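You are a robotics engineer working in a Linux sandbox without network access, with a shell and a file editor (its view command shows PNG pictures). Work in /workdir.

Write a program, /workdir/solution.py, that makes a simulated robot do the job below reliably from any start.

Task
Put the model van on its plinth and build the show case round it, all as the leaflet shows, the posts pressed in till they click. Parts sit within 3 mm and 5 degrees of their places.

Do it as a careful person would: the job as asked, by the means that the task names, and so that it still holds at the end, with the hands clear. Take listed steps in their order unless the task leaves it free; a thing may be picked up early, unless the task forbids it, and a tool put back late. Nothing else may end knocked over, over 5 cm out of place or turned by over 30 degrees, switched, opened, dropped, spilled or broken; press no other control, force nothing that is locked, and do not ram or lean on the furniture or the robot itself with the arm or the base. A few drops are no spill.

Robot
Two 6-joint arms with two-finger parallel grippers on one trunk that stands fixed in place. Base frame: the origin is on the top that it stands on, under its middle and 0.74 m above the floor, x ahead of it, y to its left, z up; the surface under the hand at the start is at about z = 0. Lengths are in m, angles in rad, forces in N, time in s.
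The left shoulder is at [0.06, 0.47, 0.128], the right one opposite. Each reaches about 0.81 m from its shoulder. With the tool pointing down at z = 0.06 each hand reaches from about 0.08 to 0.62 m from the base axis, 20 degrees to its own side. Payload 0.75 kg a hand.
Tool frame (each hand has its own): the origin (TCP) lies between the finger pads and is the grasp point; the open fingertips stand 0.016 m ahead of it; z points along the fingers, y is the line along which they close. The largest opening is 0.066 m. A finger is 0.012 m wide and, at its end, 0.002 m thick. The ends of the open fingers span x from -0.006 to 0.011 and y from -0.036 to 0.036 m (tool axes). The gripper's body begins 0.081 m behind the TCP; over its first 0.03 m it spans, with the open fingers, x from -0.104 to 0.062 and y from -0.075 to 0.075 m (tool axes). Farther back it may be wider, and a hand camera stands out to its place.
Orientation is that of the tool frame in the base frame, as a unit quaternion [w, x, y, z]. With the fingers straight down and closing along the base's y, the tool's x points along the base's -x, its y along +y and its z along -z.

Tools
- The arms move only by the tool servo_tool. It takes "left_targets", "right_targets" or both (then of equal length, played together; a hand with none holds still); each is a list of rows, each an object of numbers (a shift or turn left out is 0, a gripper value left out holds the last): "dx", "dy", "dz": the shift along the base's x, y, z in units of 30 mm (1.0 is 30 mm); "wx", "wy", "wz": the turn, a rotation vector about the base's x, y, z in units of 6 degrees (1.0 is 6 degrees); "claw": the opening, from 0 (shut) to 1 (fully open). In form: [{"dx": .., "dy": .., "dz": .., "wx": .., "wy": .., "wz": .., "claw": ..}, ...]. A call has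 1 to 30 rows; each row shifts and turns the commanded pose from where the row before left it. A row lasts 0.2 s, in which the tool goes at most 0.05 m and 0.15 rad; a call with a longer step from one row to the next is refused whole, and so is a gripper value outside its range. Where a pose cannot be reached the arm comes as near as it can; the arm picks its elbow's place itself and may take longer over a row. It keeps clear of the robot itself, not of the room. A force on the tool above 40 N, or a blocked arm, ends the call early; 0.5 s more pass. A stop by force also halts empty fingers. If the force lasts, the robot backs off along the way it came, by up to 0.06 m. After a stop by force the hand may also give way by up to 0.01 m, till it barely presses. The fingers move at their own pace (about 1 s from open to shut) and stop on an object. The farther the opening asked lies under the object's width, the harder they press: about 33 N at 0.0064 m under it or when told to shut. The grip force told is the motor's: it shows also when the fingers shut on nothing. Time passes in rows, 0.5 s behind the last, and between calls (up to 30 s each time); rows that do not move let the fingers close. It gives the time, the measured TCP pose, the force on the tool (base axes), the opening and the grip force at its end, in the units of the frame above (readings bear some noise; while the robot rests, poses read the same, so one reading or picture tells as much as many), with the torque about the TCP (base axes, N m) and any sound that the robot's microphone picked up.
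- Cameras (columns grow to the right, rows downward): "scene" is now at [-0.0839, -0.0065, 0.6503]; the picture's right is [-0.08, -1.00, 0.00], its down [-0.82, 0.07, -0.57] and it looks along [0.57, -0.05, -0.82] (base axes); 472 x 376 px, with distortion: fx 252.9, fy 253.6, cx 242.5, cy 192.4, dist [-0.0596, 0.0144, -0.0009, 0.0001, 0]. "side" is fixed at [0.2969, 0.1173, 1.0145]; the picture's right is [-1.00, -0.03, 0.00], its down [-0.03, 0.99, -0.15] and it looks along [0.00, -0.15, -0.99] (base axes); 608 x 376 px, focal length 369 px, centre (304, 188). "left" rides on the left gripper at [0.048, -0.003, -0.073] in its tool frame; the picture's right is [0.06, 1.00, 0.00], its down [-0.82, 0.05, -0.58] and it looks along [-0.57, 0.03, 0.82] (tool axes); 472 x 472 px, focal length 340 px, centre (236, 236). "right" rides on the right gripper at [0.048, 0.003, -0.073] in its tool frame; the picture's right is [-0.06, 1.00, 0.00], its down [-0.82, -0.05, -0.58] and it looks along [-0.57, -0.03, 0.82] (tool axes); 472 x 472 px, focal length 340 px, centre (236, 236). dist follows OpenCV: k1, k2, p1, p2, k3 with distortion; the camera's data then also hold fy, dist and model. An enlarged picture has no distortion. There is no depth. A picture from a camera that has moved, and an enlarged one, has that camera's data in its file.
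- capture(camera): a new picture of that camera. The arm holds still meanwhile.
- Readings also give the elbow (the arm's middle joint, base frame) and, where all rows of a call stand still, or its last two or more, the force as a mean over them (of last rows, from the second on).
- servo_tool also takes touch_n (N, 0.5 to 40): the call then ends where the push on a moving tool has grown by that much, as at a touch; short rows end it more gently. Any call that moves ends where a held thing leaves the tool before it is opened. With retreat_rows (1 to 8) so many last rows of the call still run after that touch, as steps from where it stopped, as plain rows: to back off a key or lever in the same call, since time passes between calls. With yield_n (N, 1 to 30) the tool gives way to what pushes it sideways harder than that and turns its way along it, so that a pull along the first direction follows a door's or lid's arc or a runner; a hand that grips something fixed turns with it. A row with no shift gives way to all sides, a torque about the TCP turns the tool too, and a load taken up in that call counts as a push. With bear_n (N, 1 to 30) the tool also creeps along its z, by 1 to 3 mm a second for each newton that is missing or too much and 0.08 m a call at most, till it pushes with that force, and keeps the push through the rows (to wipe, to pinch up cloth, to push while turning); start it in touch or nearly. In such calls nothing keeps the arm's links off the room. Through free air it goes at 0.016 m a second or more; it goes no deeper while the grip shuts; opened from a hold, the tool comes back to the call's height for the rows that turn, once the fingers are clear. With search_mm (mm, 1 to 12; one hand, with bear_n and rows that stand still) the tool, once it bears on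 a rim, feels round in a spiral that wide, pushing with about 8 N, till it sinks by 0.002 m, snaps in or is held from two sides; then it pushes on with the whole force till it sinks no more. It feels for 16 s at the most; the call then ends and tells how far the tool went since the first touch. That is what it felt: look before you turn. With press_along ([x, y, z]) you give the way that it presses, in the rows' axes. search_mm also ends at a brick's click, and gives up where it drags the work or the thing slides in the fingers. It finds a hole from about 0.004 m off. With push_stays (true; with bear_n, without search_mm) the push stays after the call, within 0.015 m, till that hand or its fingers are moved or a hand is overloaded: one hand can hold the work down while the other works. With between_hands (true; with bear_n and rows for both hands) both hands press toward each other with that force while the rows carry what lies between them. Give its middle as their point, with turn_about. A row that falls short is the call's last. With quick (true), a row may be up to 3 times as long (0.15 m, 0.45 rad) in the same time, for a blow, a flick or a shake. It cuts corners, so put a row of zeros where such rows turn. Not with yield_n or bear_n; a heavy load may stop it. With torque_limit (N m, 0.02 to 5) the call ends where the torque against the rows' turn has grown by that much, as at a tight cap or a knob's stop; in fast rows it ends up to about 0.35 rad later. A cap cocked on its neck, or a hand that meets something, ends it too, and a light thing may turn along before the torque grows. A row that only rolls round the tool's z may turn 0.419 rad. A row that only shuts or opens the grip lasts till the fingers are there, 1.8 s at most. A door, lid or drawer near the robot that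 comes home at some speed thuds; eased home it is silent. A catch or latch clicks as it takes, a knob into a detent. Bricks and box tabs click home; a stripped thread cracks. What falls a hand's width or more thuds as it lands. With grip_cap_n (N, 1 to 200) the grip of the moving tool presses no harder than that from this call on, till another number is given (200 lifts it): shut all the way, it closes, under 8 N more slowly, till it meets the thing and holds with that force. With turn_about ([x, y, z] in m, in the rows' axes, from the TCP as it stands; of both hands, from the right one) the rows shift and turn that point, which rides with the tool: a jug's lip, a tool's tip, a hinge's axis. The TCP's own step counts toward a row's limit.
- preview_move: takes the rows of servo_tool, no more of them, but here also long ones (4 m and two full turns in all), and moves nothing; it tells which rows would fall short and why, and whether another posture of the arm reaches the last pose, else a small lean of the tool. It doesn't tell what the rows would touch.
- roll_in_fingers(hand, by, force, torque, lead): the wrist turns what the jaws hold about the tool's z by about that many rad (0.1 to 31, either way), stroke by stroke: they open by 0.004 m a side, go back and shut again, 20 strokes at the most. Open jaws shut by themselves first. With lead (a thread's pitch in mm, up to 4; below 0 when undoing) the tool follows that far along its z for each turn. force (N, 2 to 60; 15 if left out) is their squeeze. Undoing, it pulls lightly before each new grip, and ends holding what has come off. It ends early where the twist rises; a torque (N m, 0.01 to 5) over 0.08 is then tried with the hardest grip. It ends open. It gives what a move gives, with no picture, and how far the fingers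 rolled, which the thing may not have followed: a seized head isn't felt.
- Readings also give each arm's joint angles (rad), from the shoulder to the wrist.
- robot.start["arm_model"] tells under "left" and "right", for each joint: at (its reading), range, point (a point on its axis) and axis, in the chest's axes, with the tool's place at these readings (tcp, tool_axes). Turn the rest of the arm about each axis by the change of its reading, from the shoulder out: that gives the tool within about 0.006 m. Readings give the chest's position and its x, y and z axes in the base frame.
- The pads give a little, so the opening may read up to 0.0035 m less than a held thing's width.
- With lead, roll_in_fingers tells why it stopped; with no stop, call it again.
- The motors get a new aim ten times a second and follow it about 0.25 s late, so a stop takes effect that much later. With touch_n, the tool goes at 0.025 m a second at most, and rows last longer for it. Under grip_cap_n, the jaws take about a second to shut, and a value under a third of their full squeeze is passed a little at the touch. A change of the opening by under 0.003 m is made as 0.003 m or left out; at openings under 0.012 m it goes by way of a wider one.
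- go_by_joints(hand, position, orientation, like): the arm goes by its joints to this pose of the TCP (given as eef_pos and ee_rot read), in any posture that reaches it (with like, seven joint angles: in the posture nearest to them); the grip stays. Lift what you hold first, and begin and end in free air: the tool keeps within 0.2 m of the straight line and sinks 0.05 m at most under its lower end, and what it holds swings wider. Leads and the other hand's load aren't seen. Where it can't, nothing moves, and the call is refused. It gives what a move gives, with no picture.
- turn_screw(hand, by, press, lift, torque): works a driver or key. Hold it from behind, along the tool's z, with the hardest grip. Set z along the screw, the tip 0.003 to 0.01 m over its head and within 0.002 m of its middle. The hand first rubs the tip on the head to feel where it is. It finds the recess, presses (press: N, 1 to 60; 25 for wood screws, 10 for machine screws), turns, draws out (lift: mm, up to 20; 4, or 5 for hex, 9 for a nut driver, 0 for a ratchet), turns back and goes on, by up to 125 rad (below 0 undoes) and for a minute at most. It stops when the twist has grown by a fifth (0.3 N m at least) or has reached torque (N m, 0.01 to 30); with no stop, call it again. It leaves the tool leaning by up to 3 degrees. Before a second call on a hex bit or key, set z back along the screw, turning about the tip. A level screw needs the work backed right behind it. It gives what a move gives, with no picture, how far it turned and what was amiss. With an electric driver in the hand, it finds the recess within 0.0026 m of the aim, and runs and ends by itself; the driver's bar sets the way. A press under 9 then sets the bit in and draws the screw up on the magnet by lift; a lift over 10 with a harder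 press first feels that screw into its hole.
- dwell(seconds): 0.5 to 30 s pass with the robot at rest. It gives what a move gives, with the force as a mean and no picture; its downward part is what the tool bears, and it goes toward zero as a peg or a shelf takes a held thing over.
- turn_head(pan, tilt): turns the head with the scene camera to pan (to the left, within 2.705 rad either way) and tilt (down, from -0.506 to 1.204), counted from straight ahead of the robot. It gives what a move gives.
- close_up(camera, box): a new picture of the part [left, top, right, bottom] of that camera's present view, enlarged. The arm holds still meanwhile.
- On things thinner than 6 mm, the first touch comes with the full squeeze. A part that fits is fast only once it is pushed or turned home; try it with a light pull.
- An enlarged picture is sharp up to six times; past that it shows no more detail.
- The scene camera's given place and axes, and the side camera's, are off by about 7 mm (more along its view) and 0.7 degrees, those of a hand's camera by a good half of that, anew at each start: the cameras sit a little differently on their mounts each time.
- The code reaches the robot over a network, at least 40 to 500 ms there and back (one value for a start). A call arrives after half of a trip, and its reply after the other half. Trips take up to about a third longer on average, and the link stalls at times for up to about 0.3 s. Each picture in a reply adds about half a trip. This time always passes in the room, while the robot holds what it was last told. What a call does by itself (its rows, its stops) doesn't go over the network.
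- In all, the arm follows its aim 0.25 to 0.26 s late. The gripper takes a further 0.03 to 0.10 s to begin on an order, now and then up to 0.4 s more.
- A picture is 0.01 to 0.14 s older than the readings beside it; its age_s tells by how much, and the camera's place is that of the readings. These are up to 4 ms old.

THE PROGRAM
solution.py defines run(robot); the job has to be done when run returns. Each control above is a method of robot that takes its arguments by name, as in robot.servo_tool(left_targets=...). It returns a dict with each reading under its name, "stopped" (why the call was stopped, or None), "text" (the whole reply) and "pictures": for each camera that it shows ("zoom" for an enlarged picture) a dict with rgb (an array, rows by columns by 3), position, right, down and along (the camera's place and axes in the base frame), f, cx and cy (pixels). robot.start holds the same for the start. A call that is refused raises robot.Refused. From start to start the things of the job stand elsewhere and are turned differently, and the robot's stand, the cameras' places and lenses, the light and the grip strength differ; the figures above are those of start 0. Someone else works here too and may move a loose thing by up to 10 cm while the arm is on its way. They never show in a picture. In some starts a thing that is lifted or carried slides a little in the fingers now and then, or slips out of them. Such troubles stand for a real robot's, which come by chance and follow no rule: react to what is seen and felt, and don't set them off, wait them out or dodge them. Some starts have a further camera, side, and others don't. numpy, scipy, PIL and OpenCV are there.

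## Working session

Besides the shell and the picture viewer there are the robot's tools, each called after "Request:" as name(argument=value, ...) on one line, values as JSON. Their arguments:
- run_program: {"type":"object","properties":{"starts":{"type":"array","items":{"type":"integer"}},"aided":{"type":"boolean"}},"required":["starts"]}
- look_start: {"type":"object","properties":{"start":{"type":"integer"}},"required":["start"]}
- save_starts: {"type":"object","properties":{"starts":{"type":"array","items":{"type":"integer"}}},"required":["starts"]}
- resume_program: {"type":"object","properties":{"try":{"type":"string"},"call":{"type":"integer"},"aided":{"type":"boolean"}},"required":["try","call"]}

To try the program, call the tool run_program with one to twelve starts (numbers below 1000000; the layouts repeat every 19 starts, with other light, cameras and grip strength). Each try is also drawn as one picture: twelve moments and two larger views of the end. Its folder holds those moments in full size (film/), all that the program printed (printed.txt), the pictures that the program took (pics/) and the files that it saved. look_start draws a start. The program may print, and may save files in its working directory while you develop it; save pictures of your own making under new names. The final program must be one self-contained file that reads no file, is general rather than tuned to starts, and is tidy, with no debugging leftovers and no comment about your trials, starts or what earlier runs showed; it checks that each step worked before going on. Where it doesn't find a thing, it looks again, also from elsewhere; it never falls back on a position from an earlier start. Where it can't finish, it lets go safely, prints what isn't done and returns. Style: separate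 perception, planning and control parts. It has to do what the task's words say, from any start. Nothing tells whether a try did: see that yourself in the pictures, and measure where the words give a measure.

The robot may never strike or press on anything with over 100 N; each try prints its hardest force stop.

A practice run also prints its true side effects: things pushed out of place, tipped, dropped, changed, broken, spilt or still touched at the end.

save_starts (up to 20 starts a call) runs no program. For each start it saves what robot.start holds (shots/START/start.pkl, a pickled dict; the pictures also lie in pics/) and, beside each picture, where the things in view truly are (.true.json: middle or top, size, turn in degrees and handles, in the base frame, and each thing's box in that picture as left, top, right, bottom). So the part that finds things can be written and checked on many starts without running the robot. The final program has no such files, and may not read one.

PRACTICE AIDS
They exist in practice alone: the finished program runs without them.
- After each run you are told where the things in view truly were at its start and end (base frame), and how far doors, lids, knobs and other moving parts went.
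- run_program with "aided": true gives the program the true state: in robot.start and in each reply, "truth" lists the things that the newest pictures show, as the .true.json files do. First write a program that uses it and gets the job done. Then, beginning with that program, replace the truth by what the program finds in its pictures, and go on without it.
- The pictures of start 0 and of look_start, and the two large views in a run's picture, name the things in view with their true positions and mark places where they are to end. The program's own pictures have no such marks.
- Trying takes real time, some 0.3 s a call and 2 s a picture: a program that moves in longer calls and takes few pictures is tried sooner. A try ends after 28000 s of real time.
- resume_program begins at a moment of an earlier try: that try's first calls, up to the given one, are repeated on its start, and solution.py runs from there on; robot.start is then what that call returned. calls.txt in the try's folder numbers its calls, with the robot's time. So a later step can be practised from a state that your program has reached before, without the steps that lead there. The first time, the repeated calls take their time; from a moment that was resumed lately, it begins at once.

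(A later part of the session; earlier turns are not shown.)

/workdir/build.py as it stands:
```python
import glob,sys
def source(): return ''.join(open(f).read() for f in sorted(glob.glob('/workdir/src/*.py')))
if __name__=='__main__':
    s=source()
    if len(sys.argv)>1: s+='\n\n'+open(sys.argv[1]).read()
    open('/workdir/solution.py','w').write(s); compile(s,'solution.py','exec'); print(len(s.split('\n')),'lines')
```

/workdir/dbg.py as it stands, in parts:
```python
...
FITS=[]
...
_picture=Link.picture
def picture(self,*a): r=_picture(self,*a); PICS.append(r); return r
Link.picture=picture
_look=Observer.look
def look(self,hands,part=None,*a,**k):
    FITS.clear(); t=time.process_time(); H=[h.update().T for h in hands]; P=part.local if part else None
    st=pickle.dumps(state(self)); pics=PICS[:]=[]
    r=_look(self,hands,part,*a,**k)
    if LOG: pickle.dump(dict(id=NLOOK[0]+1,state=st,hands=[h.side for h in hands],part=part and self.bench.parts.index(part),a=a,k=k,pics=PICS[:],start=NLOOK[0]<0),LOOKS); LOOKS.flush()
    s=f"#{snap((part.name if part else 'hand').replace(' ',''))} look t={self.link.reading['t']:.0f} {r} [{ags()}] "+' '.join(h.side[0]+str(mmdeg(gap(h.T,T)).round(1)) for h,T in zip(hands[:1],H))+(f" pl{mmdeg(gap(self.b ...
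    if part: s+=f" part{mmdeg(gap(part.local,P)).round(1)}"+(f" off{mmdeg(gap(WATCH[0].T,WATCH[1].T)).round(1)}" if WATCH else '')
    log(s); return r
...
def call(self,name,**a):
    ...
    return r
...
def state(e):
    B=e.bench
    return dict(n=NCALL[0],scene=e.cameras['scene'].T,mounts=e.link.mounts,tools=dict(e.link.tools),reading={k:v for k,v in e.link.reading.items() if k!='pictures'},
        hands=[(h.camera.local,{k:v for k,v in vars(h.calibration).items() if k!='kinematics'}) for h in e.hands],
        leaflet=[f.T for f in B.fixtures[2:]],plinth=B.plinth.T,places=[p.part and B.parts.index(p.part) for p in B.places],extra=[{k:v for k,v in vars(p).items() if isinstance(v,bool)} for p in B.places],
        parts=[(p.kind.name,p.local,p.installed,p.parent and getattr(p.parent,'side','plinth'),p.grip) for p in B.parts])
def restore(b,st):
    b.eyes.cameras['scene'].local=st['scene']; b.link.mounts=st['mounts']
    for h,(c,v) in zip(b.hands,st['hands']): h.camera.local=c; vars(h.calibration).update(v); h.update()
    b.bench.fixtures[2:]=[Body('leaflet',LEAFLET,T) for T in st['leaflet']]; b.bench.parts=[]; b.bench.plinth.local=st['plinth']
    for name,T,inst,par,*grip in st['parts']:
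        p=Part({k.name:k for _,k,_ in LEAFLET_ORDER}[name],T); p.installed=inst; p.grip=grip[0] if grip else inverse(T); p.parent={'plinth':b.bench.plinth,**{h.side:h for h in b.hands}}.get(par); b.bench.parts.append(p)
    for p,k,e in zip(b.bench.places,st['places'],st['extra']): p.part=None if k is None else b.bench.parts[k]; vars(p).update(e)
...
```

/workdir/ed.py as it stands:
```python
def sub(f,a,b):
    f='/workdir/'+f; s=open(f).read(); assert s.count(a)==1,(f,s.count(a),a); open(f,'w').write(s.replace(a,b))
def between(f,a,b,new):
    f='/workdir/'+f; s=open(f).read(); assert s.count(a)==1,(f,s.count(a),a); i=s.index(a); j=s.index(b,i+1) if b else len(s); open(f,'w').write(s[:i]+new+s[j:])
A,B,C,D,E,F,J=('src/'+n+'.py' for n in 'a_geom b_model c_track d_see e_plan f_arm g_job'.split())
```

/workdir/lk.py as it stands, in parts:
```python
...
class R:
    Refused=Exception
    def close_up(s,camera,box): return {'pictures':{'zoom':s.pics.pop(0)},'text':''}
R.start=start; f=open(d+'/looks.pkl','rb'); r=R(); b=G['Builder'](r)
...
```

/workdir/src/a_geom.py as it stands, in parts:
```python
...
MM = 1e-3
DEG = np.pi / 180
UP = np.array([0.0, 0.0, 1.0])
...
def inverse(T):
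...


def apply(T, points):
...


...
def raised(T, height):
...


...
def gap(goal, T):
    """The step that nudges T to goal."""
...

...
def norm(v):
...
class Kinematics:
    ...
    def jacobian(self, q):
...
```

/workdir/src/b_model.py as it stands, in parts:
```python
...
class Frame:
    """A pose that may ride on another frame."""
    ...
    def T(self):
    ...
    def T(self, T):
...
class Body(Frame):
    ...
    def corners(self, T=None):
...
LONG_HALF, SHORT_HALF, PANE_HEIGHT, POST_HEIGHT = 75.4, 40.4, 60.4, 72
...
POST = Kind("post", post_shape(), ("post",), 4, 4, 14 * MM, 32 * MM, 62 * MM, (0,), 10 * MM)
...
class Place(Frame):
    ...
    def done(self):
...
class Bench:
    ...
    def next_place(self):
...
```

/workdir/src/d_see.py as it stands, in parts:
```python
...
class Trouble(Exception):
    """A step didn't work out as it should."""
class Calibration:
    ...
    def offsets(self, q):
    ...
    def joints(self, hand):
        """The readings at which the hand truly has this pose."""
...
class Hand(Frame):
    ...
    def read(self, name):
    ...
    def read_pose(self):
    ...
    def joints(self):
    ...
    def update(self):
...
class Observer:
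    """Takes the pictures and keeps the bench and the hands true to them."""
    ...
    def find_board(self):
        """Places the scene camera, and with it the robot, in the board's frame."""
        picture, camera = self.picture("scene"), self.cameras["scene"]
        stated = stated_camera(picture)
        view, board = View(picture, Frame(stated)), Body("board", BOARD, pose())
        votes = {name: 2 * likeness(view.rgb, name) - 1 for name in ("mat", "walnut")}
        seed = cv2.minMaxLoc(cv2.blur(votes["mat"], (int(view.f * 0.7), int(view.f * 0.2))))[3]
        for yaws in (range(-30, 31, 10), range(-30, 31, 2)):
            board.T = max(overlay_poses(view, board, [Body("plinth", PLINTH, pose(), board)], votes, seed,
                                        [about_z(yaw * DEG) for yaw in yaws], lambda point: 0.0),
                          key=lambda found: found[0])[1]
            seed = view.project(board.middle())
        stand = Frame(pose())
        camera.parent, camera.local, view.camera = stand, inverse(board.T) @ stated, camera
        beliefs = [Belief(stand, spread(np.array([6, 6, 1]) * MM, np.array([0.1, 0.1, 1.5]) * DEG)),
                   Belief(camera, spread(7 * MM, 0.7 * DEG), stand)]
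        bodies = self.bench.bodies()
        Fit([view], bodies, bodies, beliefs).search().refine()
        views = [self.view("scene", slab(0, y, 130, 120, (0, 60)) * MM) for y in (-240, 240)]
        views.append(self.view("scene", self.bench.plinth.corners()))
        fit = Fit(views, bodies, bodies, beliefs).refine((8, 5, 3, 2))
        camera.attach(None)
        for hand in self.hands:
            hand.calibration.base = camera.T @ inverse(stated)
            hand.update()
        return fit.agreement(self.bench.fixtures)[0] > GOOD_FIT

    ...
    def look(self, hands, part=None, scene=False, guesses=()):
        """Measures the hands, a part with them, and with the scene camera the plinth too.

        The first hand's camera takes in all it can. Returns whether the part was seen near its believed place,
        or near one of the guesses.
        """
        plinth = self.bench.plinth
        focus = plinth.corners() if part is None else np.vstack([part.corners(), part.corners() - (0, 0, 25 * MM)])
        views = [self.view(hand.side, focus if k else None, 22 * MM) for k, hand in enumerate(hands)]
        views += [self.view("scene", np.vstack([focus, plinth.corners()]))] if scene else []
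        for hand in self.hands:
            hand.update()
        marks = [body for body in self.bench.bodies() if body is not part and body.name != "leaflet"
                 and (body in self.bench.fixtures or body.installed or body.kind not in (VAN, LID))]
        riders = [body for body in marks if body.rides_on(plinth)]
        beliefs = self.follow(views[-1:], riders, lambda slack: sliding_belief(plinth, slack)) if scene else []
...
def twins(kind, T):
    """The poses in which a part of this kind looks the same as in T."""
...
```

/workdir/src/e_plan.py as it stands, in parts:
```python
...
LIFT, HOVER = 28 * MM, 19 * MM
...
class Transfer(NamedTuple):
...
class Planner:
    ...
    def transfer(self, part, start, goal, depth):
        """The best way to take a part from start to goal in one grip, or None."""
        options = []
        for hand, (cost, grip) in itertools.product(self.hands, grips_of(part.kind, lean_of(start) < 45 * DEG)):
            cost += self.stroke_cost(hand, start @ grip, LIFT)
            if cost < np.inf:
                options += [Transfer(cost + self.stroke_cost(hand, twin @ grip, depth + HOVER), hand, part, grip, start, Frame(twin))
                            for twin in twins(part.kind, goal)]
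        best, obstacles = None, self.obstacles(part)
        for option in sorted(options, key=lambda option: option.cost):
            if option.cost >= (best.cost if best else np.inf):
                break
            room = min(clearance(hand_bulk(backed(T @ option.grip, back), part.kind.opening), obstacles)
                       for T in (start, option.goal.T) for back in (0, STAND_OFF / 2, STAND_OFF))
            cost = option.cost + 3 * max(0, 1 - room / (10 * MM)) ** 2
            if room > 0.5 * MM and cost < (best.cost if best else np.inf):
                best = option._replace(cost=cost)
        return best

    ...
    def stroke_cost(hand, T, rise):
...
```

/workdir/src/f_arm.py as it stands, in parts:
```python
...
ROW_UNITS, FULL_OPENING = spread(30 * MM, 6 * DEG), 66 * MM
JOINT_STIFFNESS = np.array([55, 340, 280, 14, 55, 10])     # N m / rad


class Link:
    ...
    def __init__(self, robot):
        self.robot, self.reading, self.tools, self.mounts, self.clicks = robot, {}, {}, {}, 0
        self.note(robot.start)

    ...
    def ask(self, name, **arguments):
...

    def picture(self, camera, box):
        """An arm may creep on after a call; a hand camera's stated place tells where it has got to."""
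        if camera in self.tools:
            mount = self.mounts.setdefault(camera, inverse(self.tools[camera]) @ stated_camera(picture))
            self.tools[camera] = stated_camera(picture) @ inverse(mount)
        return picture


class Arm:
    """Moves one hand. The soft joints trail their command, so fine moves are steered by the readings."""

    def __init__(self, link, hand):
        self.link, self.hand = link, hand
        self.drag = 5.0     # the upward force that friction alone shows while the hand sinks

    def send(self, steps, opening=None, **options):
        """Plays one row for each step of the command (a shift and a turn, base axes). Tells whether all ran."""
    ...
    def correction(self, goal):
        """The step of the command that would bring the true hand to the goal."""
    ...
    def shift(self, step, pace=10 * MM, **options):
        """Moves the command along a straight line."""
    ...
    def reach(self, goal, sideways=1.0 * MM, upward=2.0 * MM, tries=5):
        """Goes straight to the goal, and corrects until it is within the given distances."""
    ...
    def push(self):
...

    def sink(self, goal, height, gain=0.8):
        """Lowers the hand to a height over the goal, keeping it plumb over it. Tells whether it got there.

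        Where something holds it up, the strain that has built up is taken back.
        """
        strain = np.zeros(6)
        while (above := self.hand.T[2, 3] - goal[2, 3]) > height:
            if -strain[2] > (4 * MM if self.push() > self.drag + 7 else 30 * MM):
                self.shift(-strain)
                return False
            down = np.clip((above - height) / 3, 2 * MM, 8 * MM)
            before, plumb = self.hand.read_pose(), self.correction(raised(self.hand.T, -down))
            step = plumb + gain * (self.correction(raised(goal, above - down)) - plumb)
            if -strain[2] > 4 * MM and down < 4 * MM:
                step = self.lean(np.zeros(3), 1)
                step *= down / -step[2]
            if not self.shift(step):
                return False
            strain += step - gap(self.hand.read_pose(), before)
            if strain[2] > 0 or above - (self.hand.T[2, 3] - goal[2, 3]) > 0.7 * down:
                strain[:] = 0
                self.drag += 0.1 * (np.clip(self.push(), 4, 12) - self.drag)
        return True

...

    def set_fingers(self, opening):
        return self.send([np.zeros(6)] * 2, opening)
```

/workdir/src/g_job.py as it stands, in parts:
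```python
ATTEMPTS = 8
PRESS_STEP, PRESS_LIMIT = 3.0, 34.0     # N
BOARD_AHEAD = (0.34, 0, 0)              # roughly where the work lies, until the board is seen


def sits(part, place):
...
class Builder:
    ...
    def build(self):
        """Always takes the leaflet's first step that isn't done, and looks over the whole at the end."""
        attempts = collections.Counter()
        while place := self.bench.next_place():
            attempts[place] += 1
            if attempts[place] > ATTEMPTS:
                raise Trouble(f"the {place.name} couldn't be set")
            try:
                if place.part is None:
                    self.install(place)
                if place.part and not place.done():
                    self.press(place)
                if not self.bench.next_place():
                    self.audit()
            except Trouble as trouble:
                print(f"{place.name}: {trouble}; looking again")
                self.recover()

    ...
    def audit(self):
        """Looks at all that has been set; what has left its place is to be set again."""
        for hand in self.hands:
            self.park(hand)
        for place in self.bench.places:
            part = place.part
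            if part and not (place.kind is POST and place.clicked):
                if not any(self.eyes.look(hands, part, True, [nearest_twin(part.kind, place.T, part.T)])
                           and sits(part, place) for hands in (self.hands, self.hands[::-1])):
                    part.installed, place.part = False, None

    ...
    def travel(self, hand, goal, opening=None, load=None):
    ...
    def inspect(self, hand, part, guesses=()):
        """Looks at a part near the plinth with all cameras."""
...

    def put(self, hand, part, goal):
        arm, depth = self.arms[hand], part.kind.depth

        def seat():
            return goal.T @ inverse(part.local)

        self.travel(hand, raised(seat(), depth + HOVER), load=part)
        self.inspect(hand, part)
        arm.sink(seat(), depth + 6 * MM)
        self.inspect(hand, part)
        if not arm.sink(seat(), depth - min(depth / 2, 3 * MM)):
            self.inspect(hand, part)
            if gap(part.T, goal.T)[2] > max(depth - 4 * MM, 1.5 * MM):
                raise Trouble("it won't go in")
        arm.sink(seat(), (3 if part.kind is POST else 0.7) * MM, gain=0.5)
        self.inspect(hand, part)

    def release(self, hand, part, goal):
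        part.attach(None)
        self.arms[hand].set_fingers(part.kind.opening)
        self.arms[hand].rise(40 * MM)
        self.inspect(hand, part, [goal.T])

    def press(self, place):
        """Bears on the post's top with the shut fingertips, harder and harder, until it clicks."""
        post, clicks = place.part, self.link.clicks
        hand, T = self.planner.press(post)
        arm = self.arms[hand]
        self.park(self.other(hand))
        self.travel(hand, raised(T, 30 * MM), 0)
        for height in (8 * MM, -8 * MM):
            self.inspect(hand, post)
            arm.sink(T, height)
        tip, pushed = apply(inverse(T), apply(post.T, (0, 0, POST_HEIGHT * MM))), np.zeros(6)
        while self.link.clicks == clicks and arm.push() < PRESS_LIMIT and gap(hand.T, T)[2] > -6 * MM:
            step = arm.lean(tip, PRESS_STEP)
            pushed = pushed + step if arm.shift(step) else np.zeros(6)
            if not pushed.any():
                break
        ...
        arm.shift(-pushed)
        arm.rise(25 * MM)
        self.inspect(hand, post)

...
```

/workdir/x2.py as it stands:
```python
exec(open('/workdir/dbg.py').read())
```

```bash
cd /workdir && python - <<'EOF'
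from ed import *
sub(F,"self.robot, self.reading, self.tools, self.mounts, self.clicks = robot, {}, {}, {}, 0","self.robot, self.reading, self.tools, self.clicks = robot, {}, {}, 0")
between(F,'    def picture(self','class Arm:','''    def picture(self, camera, box):
        return self.ask("close_up", camera=camera, box=[int(edge) for edge in box])["pictures"]["zoom"]

    def settle(self):
        """An arm may creep on after a move; this waits for it and reads its pose anew."""
        self.call("dwell", seconds=0.6)


''')
sub(D,'''        plinth = self.bench.plinth
        focus =''','''        self.link.settle()
        for hand in self.hands:
            hand.update()
        plinth = self.bench.plinth
        focus =''')
sub(D,'''        for hand in self.hands:
            hand.update()
        marks =''','''        marks =''')
between(F,'    def sink(self','    def set_fingers(','''    def steer(self, goal, down, gain):
        """The step of the command that lowers the hand, and takes that share off its miss of the goal's plumb line."""
        plumb = self.correction(raised(self.hand.T, -down))
        return plumb + gain * (self.correction(raised(goal, self.hand.T[2, 3] - goal[2, 3] - down)) - plumb)

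    def sink(self, goal, height, gain=0.8):
        """Lowers the hand to a height over the goal, keeping it plumb over it. Tells whether it got there.

        Where something holds it up, the strain that has built up is taken back.
        """
        strain = np.zeros(6)
        while (above := self.hand.T[2, 3] - goal[2, 3]) > height:
            if -strain[2] > (4 * MM if self.push() > self.drag + 7 else 30 * MM):
                self.shift(-strain)
                return False
            down = np.clip((above - height) / 3, 2 * MM, 8 * MM)
            before, step = self.hand.read_pose(), self.steer(goal, down, gain)
            if not self.shift(step):
                return False
            strain += step - gap(self.hand.read_pose(), before)
            if strain[2] > 0 or above - (self.hand.T[2, 3] - goal[2, 3]) > 0.7 * down:
                strain[:] = 0
                self.drag += 0.1 * (np.clip(self.push(), 4, 12) - self.drag)
        return True

    def rise(self, height):
        self.reach(raised(self.hand.T, height), sideways=5 * MM, upward=8 * MM)

    def lean(self, point, force):
        """The step of the command that makes a point of the hand push straight down with more force."""
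        kinematics, q = self.hand.kinematics, self.hand.joints()
        wrench = np.r_[-UP, np.cross(self.hand.T[:3, :3] @ point, -UP)] * force
        torques = kinematics.jacobian(q + self.hand.calibration.offsets(q)).T @ wrench
        return kinematics.jacobian(q) @ (torques / JOINT_STIFFNESS)

    def bear(self, goal, point):
        """Pushes down with a point of the hand, harder and harder and plumb over the goal, until something clicks."""
        clicks, pushed = self.link.clicks, np.zeros(6)
        for _ in range(30):
            if self.link.clicks > clicks or self.push() > PRESS_LIMIT or self.hand.T[2, 3] < goal[2, 3] - 5 * MM:
                break
            step = self.lean(point, PRESS_STEP) + self.steer(goal, 0, 0.8)
            if not self.shift(step):
                return
            pushed += step
        self.shift(-pushed)

''')
sub(F,'''# N m / rad
''','''# N m / rad
PRESS_STEP, PRESS_LIMIT = 2.5, 35.0                         # N
''')
sub(J,'''PRESS_STEP, PRESS_LIMIT = 3.0, 34.0     # N
BOARD_AHEAD = (0.34, 0, 0)              # roughly where the work lies, until the board is seen
''','''BOARD_AHEAD = (0.34, 0, 0)      # roughly where the work lies, until the board is seen
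CHECKPOINTS = ("front left post", "front pane", "lid")      # after these, what is built is looked over
''')
between(J,"        tip, pushed = apply","        arm.rise(25","""        arm.bear(T, apply(inverse(T), apply(post.T, (0, 0, POST_HEIGHT * MM))))
        place.clicked = self.link.clicks > clicks
""")
sub(J,'''                if not self.bench.next_place():
''','''                if place.done() and place.name in CHECKPOINTS:
''')
sub(J,'''is done, and looks''' if 0 else '''"""Always takes the leaflet's first step that isn't done, and looks over the whole at the end."""''','''"""Always takes the leaflet's first step that isn't done."""''')
sub(J,'''        for place in self.bench.places:
            part = place.part
''','''        lid = self.bench.places[-1]
        for place in [lid] if lid.part else self.bench.places:
            part = place.part
''')
between(J,"    def put(self","    def release(",'''    def put(self, hand, part, goal):
        """Lowers the part into its place stage by stage; where it catches, it's drawn out for another go."""
        arm, depth = self.arms[hand], part.kind.depth

        def seat():
            return goal.T @ inverse(part.local)

        def lowered(height, gain):
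            arm.sink(seat(), height, gain)
            self.inspect(hand, part)
            miss = gap(part.T, goal.T)
            return height > depth or (norm(miss[:2]) < 3 * MM and norm(miss[3:]) < 3.5 * DEG
                                      and miss[2] < height + np.clip(depth / 3, 1.8 * MM, 6 * MM))

        stages = [(depth + 5 * MM, 0.8)] + [(depth - 9 * MM, 0.8)] * (depth > 20 * MM)
        stages.append((3 * MM if part.kind is POST else 0.7 * MM, 0.6))
        self.travel(hand, raised(seat(), depth + HOVER), load=part)
        for _ in range(3):
            self.inspect(hand, part)
            if all(lowered(*stage) for stage in stages):
                return
            arm.rise(depth + HOVER + goal.T[2, 3] - part.corners()[:, 2].min())
        raise Trouble("it won't go in")

''')
sub(E,'''Transfer(cost + self.stroke_cost(hand, twin @ grip, depth + HOVER), hand, part, grip, start, Frame(twin))
                            for twin in twins(part.kind, goal)]''','''Transfer(cost + self.stroke_cost(hand, twin @ grip, depth + HOVER)
                                     + 0.15 * norm(gap(twin, start)[3:]) ** 2, hand, part, grip, start, Frame(twin))
                            for twin in twins(part.kind, goal)]''')
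s=open('dbg.py').read()
s=s.replace("mounts=e.link.mounts,","").replace("; b.link.mounts=st['mounts']","")
s=s.replace("    FITS.clear(); t=time.process_time(); H=[h.update().T for h in hands]; P=part.local if part else None\n","    FITS.clear(); t=time.process_time(); self.link.call('dwell',seconds=0.6); H=[h.update().T for h in hands]; P=part.local if part else None\n")
s=s.replace("_look=Observer.look\n","_look=Observer.look\nLink.settle=lambda self:None\n")
open('dbg.py','w').write(s)
s=open('lk.py').read()
s=s.replace("    def close_up","    def dwell(s,seconds): return b.link.reading\n    def close_up")
open('lk.py','w').write(s)
EOF
python build.py x2.py; grep saved runs/020_start0/o.txt | head -8
```

```text
1716 lines
== saved survey at call 17
== saved done at call 71
== saved done at call 127
== saved done at call 176
== saved done at call 214
== saved done at call 248
== saved done at call 314
== saved done at call 351
```

Request:
run_program(starts=[0,1,5,8])

```text
start 0: the program ran to its end; ended at 1053 s after 849 calls; force stops 0; side effects: none; picture: runs/021_start0/film.png
truly, at the start (base frame, m): model van middle [0.468, -0.079, 0.032], turned 128.0 degrees; long pane middle [0.368, -0.256, 0.04], turned -90.0 degrees; short pane middle [0.28, -0.198, 0.04], turned -90.0 degrees; long pane middle [0.453, -0.256, 0.04], turned -90.0 degrees; short pane middle [0.28, -0.32, 0.04], turned -90.0 degrees; case lid middle [0.217, 0.186, 0.023], turned -5.0 degrees; corner post middle [0.428, 0.291, 0.045], turned -90.0 degrees; corner post middle [0.428, 0.241, 0.045], turned -90.0 degrees; corner post middle [0.428, 0.191, 0.045], turned -90.0 degrees; corner post middle [0.428, 0.141, 0.045], turned -90.0 degrees;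 model plinth middle [0.338, -0.02, 0.018], turned -90.0 degrees; case board middle [0.358, -0.02, 0.011], turned -90.0 degrees; case leaflet middle [0.633, -0.02, 0.133], turned -90.0 degrees
truly, at the end (base frame, m): model van middle [0.338, -0.02, 0.049], turned -90.0 degrees; long pane middle [0.382, -0.02, 0.059], turned -90.0 degrees; short pane middle [0.338, -0.099, 0.059], turned -180.0 degrees; long pane middle [0.292, -0.02, 0.059], turned -90.0 degrees; short pane middle [0.336, 0.06, 0.059], turned -180.0 degrees; case lid middle [0.338, -0.021, 0.099], turned -90.0 degrees; corner post middle [0.382, -0.1, 0.054], turned -90.0 degrees; corner post middle [0.382, 0.06, 0.054], turned -90.0 degrees; corner post middle [0.292, 0.06, 0.054], turned -90.0 degrees; corner post middle [0.292, -0.1, 0.054], turned -90.0 degrees; polishing cloth middle [0.315, 0.507, 0.019], its own corners [[0.46, 0.467, 0.001], [0.338, 0.456, 0.001], [0.221, 0.608, 0.018], [0.314, 0.469, 0.042]], 23% lying open; orange t-shirt middle [0.531, -0.502, 0.044], its own corners (two of the hem, then the upper outer ends) [[0.523, -0.408, 0.003], [0.549, -0.512, 0.002], [0.402, -0.421, 0.012], [0.59, -0.433, 0.001]], the middle of its top edge [0.499, -0.612, 0.005], 12% lying open; model plinth middle [0.337, -0.02, 0.018], turned -90.0 degrees
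The show case is built.

start 1: the program ran to its end; ended at 1002 s after 852 calls; force stops 0; side effects: none; picture: runs/021_start1/film.png
truly, at the start (base frame, m): model van middle [0.466, -0.001, 0.032], turned -96.0 degrees; long pane middle [0.368, -0.256, 0.04], turned -90.0 degrees; short pane middle [0.28, -0.198, 0.04], turned -90.0 degrees; long pane middle [0.453, -0.256, 0.04], turned -90.0 degrees; short pane middle [0.28, -0.32, 0.04], turned -90.0 degrees; case lid middle [0.225, 0.271, 0.023], turned 48.0 degrees; corner post middle [0.428, 0.291, 0.045], turned -90.0 degrees; corner post middle [0.428, 0.241, 0.045], turned -90.0 degrees; corner post middle [0.428, 0.191, 0.045], turned -90.0 degrees; corner post middle [0.428, 0.141, 0.045], turned -90.0 degrees; model plinth middle [0.338, -0.02, 0.018], turned -90.0 degrees; case board middle [0.358, -0.02, 0.011], turned -90.0 degrees; case leaflet middle [0.619, -0.013, 0.133], turned -89.0 degrees; polishing cloth middle [0.315, 0.507, 0.019], its own corners [[0.46, 0.467, 0.001], [0.338, 0.456, 0.001], [0.221, 0.608, 0.018], [0.314, 0.469, 0.042]], 23% lying open
truly, at the end (base frame, m): model van middle [0.338, -0.018, 0.049], turned -90.0 degrees; long pane middle [0.382, -0.018, 0.059], turned -90.0 degrees; short pane middle [0.338, -0.099, 0.059], turned -180.0 degrees; long pane middle [0.292, -0.019, 0.059], turned -90.0 degrees; short pane middle [0.337, 0.061, 0.059], turned -180.0 degrees; case lid middle [0.338, -0.019, 0.099], turned 90.0 degrees; corner post middle [0.382, 0.061, 0.054], turned -90.0 degrees; corner post middle [0.292, 0.061, 0.054], turned -90.0 degrees; corner post middle [0.292, -0.099, 0.054], turned -90.0 degrees; corner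 post middle [0.382, -0.099, 0.054], turned -90.0 degrees; polishing cloth middle [0.315, 0.507, 0.019], its own corners [[0.46, 0.467, 0.001], [0.338, 0.456, 0.001], [0.221, 0.608, 0.018], [0.314, 0.469, 0.042]], 23% lying open; orange t-shirt middle [0.531, -0.502, 0.044], its own corners (two of the hem, then the upper outer ends) [[0.523, -0.408, 0.003], [0.549, -0.512, 0.002], [0.402, -0.421, 0.012], [0.59, -0.433, 0.001]], the middle of its top edge [0.499, -0.612, 0.005], 12% lying open; model plinth middle [0.337, -0.019, 0.018], turned -90.0 degrees
front left post: it won't go in; looking again
The show case is built.

start 5: the program ran to its end; ended at 1073 s after 1029 calls; force stops 0; side effects: none; picture: runs/021_start5/film.png
truly, at the start (base frame, m): model van middle [0.518, 0.289, 0.027], turned 167.0 degrees; long pane middle [0.368, -0.256, 0.04], turned -90.0 degrees; short pane middle [0.28, -0.198, 0.04], turned -90.0 degrees; long pane middle [0.453, -0.256, 0.04], turned -90.0 degrees; short pane middle [0.28, -0.32, 0.04], turned -90.0 degrees; case lid middle [0.215, 0.194, 0.023], turned 33.0 degrees; corner post middle [0.428, 0.291, 0.045], turned -90.0 degrees; corner post middle [0.428, 0.241, 0.045], turned -90.0 degrees; corner post middle [0.428, 0.191, 0.045], turned -90.0 degrees; corner post middle [0.428, 0.141, 0.045], turned -90.0 degrees; model plinth middle [0.338, -0.02, 0.018], turned -90.0 degrees; case board middle [0.358, -0.02, 0.011], turned -90.0 degrees; case leaflet middle [0.619, -0.01, 0.133], turned -89.0 degrees; polishing cloth middle [0.315, 0.507, 0.019], its own corners [[0.46, 0.467, 0.001], [0.338, 0.456, 0.001], [0.221, 0.608, 0.018], [0.314, 0.47, 0.042]], 23% lying open
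truly, at the end (base frame, m): model van middle [0.337, -0.02, 0.049], turned -89.0 degrees; long pane middle [0.381, -0.017, 0.059], turned -89.0 degrees; short pane middle [0.338, -0.098, 0.059], turned -179.0 degrees; long pane middle [0.291, -0.018, 0.059], turned -89.0 degrees; short pane middle [0.335, 0.062, 0.059], turned -179.0 degrees; case lid middle [0.214, 0.194, 0.023], turned 33.0 degrees; corner post middle [0.382, -0.098, 0.054], turned -89.0 degrees; corner post middle [0.38, 0.062, 0.054], turned -89.0 degrees; corner post middle [0.29, 0.061, 0.054], turned -89.0 degrees; corner post middle [0.292, -0.099, 0.054], turned -89.0 degrees; polishing cloth middle [0.315, 0.507, 0.019], its own corners [[0.46, 0.467, 0.001], [0.338, 0.456, 0.001], [0.221, 0.608, 0.018], [0.314, 0.47, 0.042]], 23% lying open; orange t-shirt middle [0.531, -0.501, 0.044], its own corners (two of the hem, then the upper outer ends) [[0.523, -0.408, 0.003], [0.549, -0.512, 0.002], [0.402, -0.421, 0.012], [0.59, -0.433, 0.001]], the middle of its top edge [0.499, -0.612, 0.005], 12% lying open; model plinth middle [0.336, -0.018, 0.018], turned -89.0 degrees; case board middle [0.357, -0.02, 0.011], turned -90.0 degrees
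back pane: it isn't where it was; looking again
back pane: it isn't where it was; looking again
back pane: it isn't where it was; looking again
back pane: it isn't where it was; looking again
back pane: it isn't where it was; looking again
back pane: it isn't where it was; looking again
back pane: it isn't where it was; looking again
Giving up: the back pane couldn't be set.
Not done: back pane, lid.

start 8: the program ran to its end; ended at 1123 s after 986 calls; force stops 0; side effects: none; picture: runs/021_start8/film.png
truly, at the start (base frame, m): model van middle [0.448, -0.06, 0.032], turned 96.0 degrees; long pane middle [0.368, -0.256, 0.04], turned -90.0 degrees; short pane middle [0.28, -0.198, 0.04], turned -90.0 degrees; long pane middle [0.453, -0.256, 0.04], turned -90.0 degrees; short pane middle [0.28, -0.32, 0.04], turned -90.0 degrees; case lid middle [0.235, 0.227, 0.023], turned -153.0 degrees; corner post middle [0.428, 0.291, 0.045], turned -90.0 degrees; corner post middle [0.428, 0.241, 0.045], turned -90.0 degrees; corner post middle [0.428, 0.191, 0.045], turned -90.0 degrees; corner post middle [0.428, 0.141, 0.045], turned -90.0 degrees; model plinth middle [0.338, -0.02, 0.018], turned -90.0 degrees; case board middle [0.358, -0.02, 0.011], turned -90.0 degrees; case leaflet middle [0.63, -0.101, 0.133], turned -92.0 degrees; orange t-shirt middle [0.531, -0.502, 0.044], its own corners (two of the hem, then the upper outer ends) [[0.523, -0.408, 0.003], [0.549, -0.512, 0.002], [0.402, -0.421, 0.012], [0.59, -0.433, 0.001]], the middle of its top edge [0.499, -0.612, 0.005], 12% lying open; polishing cloth middle [0.315, 0.507, 0.019], its own corners [[0.46, 0.467, 0.001], [0.338, 0.456, 0.001], [0.221, 0.608, 0.018],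 [0.314, 0.469, 0.042]], 23% lying open
truly, at the end (base frame, m): model van middle [0.335, -0.02, 0.049], turned -89.0 degrees; long pane middle [0.379, -0.018, 0.059], turned -89.0 degrees; short pane middle [0.337, -0.1, 0.059], turned -179.0 degrees; long pane middle [0.289, -0.021, 0.059], turned -88.0 degrees; short pane middle [0.332, 0.06, 0.059], turned -178.0 degrees; case lid middle [0.234, 0.227, 0.023], turned -153.0 degrees; corner post middle [0.377, 0.061, 0.054], turned -88.0 degrees; corner post middle [0.287, 0.059, 0.054], turned -88.0 degrees; corner post middle [0.292, -0.101, 0.054], turned -89.0 degrees; corner post middle [0.382, -0.099, 0.054], turned -88.0 degrees; polishing cloth middle [0.315, 0.507, 0.019], its own corners [[0.46, 0.467, 0.001], [0.338, 0.456, 0.001], [0.221, 0.608, 0.018], [0.314, 0.469, 0.042]], 23% lying open; orange t-shirt middle [0.531, -0.502, 0.044], its own corners (two of the hem, then the upper outer ends) [[0.523, -0.408, 0.003], [0.549, -0.512, 0.002], [0.402, -0.421, 0.012], [0.59, -0.433, 0.001]], the middle of its top edge [0.499, -0.612, 0.005], 12% lying open; model plinth middle [0.334, -0.02, 0.018], turned -88.0 degrees; case board middle [0.357, -0.02, 0.011], turned -90.0 degrees
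back right post: it won't go in; looking again
back pane: it isn't where it was; looking again
back pane: it isn't where it was; looking again
back pane: it isn't where it was; looking again
back pane: it isn't where it was; looking again
back pane: it isn't where it was; looking again
back pane: it isn't where it was; looking again
back pane: it isn't where it was; looking again
Giving up: the back pane couldn't be set.
Not done: back pane, lid.
```

```bash
cd /workdir && wc -l src/*.py && cat src/g_job.py
```

```text
  154 src/a_geom.py
  291 src/b_model.py
  312 src/c_track.py
  386 src/d_see.py
  189 src/e_plan.py
  150 src/f_arm.py
  230 src/g_job.py
 1712 total


ATTEMPTS = 8
BOARD_AHEAD = (0.34, 0, 0)      # roughly where the work lies, until the board is seen
CHECKPOINTS = ("front left post", "front pane", "lid")      # after these, what is built is looked over


def sits(part, place):
    """Whether a part is in its place; a post stands a little proud until it's pressed."""
    miss = gap(nearest_twin(part.kind, part.T, place.T), place.T)
    proud = 3.5 * MM if part.kind is POST else 2.2 * MM
    return norm(miss[:2]) < 2.5 * MM and abs(miss[2]) < proud and norm(miss[3:]) < 4 * DEG


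class Builder:
    """Carries out the leaflet's steps, and checks each."""

    def __init__(self, robot):
        self.link, self.bench = Link(robot), Bench()
        self.hands = [Hand(self.link, side) for side in ("left", "right")]
        self.arms = {hand: Arm(self.link, hand) for hand in self.hands}
        self.eyes, self.planner = Observer(self.link, self.bench, self.hands), Planner(self.bench, self.hands)
        self.transfer = None    # the one under way

    def other(self, hand):
        return self.hands[1 - self.hands.index(hand)]

    def survey(self):
        """Takes the hands out of the way and finds everything."""
        for hand, arm in self.arms.items():
            aside = shifted(self.planner.vantage(hand), BOARD_AHEAD)
            corners = [hand.kinematics.solve(T) for T in (hand.read_pose(), raised(hand.read_pose(), 30 * MM), aside)]
            arm.follow(joint_path(hand.kinematics, corners, 12 * MM))
        for pan, tilt in ((0, 0.9), (0.15, 1.0), (-0.15, 0.8)):
            self.link.call("turn_head", pan=pan, tilt=tilt)
            self.link.call("dwell", seconds=1.5)
            if self.eyes.find_board():
                break
        else:
            raise Trouble("the board wasn't found")
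        self.eyes.find_leaflet()
        for kind in (VAN, LID):
            self.eyes.find(kind)
        for hand in self.hands:
            self.eyes.find_fingers(hand)
            self.eyes.look([hand])

    def build(self):
        """Always takes the leaflet's first step that isn't done."""
        attempts = collections.Counter()
        while place := self.bench.next_place():
            attempts[place] += 1
            if attempts[place] > ATTEMPTS:
                raise Trouble(f"the {place.name} couldn't be set")
            try:
                if place.part is None:
                    self.install(place)
                if place.part and not place.done():
                    self.press(place)
                if place.done() and place.name in CHECKPOINTS:
                    self.audit()
            except Trouble as trouble:
                print(f"{place.name}: {trouble}; looking again")
                self.recover()

    def install(self, place):
        if not (self.transfer or self.claim(place)):
            if not self.bench.loose(place.kind):
                self.search(place.kind)
            self.transfer = self.planner.step(self.bench.loose(place.kind), place)
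            self.pick(self.transfer)
        if self.transfer:
            hand, part, goal, clicks = self.transfer.hand, self.transfer.part, self.transfer.goal, self.link.clicks
            self.put(hand, part, goal)
            self.release(hand, part, goal)
            if goal.parent and not self.claim(place):
                raise Trouble("it doesn't sit right")
            self.transfer, place.clicked = None, self.link.clicks > clicks

    def claim(self, place):
        """Counts a part that sits in the place as set."""
        for part in self.bench.loose(place.kind):
            if sits(part, place):
                part.attach(self.bench.plinth)
                part.installed, place.part = True, part
        return place.part is not None

    def audit(self):
        """Looks at all that has been set; what has left its place is to be set again."""
        for hand in self.hands:
            self.park(hand)
        lid = self.bench.places[-1]
        for place in [lid] if lid.part else self.bench.places:
            part = place.part
            if part and not (place.kind is POST and place.clicked):
                if not any(self.eyes.look(hands, part, True, [nearest_twin(part.kind, place.T, part.T)])
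                           and sits(part, place) for hands in (self.hands, self.hands[::-1])):
                    part.installed, place.part = False, None

    def search(self, kind):
        if not any(self.eyes.find(kind, name) for name in ("scene", "left", "right")):
            raise Trouble(f"no {kind.name} is in sight")

    def recover(self):
        """Clears the view and looks again at everything, unless the part is still safely in the hand."""
        transfer = self.transfer
        if transfer and transfer.hand.holds(transfer.part):
            return self.arms[transfer.hand].rise(LIFT)
        self.transfer = None
        if transfer:
            transfer.part.attach(None)
        for hand, arm in self.arms.items():
            if not self.parked(hand):
                arm.set_fingers(max(hand.read("opening"), transfer.part.kind.opening if transfer else 0))
                arm.rise(40 * MM)
                self.park(hand)
        if transfer and not self.eyes.look(self.hands, transfer.part, True, [transfer.start, transfer.goal.T]):
            self.bench.parts.remove(transfer.part)
            self.eyes.find(transfer.part.kind)
        self.audit()

    def travel(self, hand, goal, opening=None, load=None):
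        width = hand.read("opening") if opening is None else opening
        self.arms[hand].follow(self.planner.route(hand.update(), goal, width, load), opening)

    def parked(self, hand):
        return effort(hand.update().T, self.planner.vantage(hand)) < 45 * MM

    def park(self, hand):
        if not self.parked(hand):
            self.travel(hand, self.planner.vantage(hand), FULL_OPENING)

    def inspect(self, hand, part, guesses=()):
        """Looks at a part near the plinth with all cameras."""
        if part.parent is hand and not hand.holds(part):
            raise Trouble("it slipped out of the fingers")
        if not self.eyes.look([hand, self.other(hand)], part, True, guesses):
            raise Trouble("it is lost from sight")

    def pick(self, transfer):
        hand, part, grip = transfer.hand, transfer.part, transfer.grip
        arm, kind = self.arms[hand], part.kind

        def sight():
            if not self.eyes.look([hand], part):
                raise Trouble("it isn't where it was")

        self.park(self.other(hand))
        self.travel(hand, raised(backed(part.T @ grip), 15 * MM), kind.opening)
        sight()
        arm.reach(raised(part.T @ grip, 36 * MM), sideways=2 * MM, upward=6 * MM)
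        sight()
        if not arm.sink(part.T @ grip, 1 * MM) and gap(hand.T, part.T @ grip)[2] > 5 * MM:
            raise Trouble("the fingers met something")
        arm.set_fingers(0)
        part.attach(hand)
        part.grip = grip
        if not hand.holds(part):
            raise Trouble("it wasn't gripped")
        part.local = part.between_pads()
        arm.rise(LIFT)

    def put(self, hand, part, goal):
        """Lowers the part into its place stage by stage; where it catches, it's drawn out for another go."""
        arm, depth = self.arms[hand], part.kind.depth

        def seat():
            return goal.T @ inverse(part.local)

        def lowered(height, gain):
            arm.sink(seat(), height, gain)
            self.inspect(hand, part)
            miss = gap(part.T, goal.T)
            return height > depth or (norm(miss[:2]) < 3 * MM and norm(miss[3:]) < 3.5 * DEG
                                      and miss[2] < height + np.clip(depth / 3, 1.8 * MM, 6 * MM))

        stages = [(depth + 5 * MM, 0.8)] + [(depth - 9 * MM, 0.8)] * (depth > 20 * MM)
        stages.append((3 * MM if part.kind is POST else 0.7 * MM, 0.6))
        self.travel(hand, raised(seat(), depth + HOVER), load=part)
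        for _ in range(3):
            self.inspect(hand, part)
            if all(lowered(*stage) for stage in stages):
                return
            arm.rise(depth + HOVER + goal.T[2, 3] - part.corners()[:, 2].min())
        raise Trouble("it won't go in")

    def release(self, hand, part, goal):
        part.attach(None)
        self.arms[hand].set_fingers(part.kind.opening)
        self.arms[hand].rise(40 * MM)
        self.inspect(hand, part, [goal.T])

    def press(self, place):
        """Bears on the post's top with the shut fingertips, harder and harder, until it clicks."""
        post, clicks = place.part, self.link.clicks
        hand, T = self.planner.press(post)
        arm = self.arms[hand]
        self.park(self.other(hand))
        self.travel(hand, raised(T, 30 * MM), 0)
        for height in (8 * MM, -8 * MM):
            self.inspect(hand, post)
            arm.sink(T, height)
        arm.bear(T, apply(inverse(T), apply(post.T, (0, 0, POST_HEIGHT * MM))))
        place.clicked = self.link.clicks > clicks
        arm.rise(25 * MM)
        self.inspect(hand, post)

    def withdraw(self):
        """Puts back what a hand still holds, and takes the hands clear."""
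        transfer = self.transfer
        if transfer and transfer.hand.holds(transfer.part):
            with contextlib.suppress(Trouble):
                self.put(transfer.hand, transfer.part, Frame(transfer.start))
            self.arms[transfer.hand].set_fingers(transfer.part.kind.opening)
            self.arms[transfer.hand].rise(40 * MM)
        for hand in self.hands:
            self.park(hand)


def run(robot):
    builder = Builder(robot)
    try:
        builder.survey()
        builder.build()
    except Trouble as trouble:
        print(f"Giving up: {trouble}.")
        with contextlib.suppress(Trouble):
            builder.withdraw()
    left = [place.name for place in builder.bench.places if not place.done()]
    print(f"Not done: {', '.join(left)}." if left else "The show case is built.")
```

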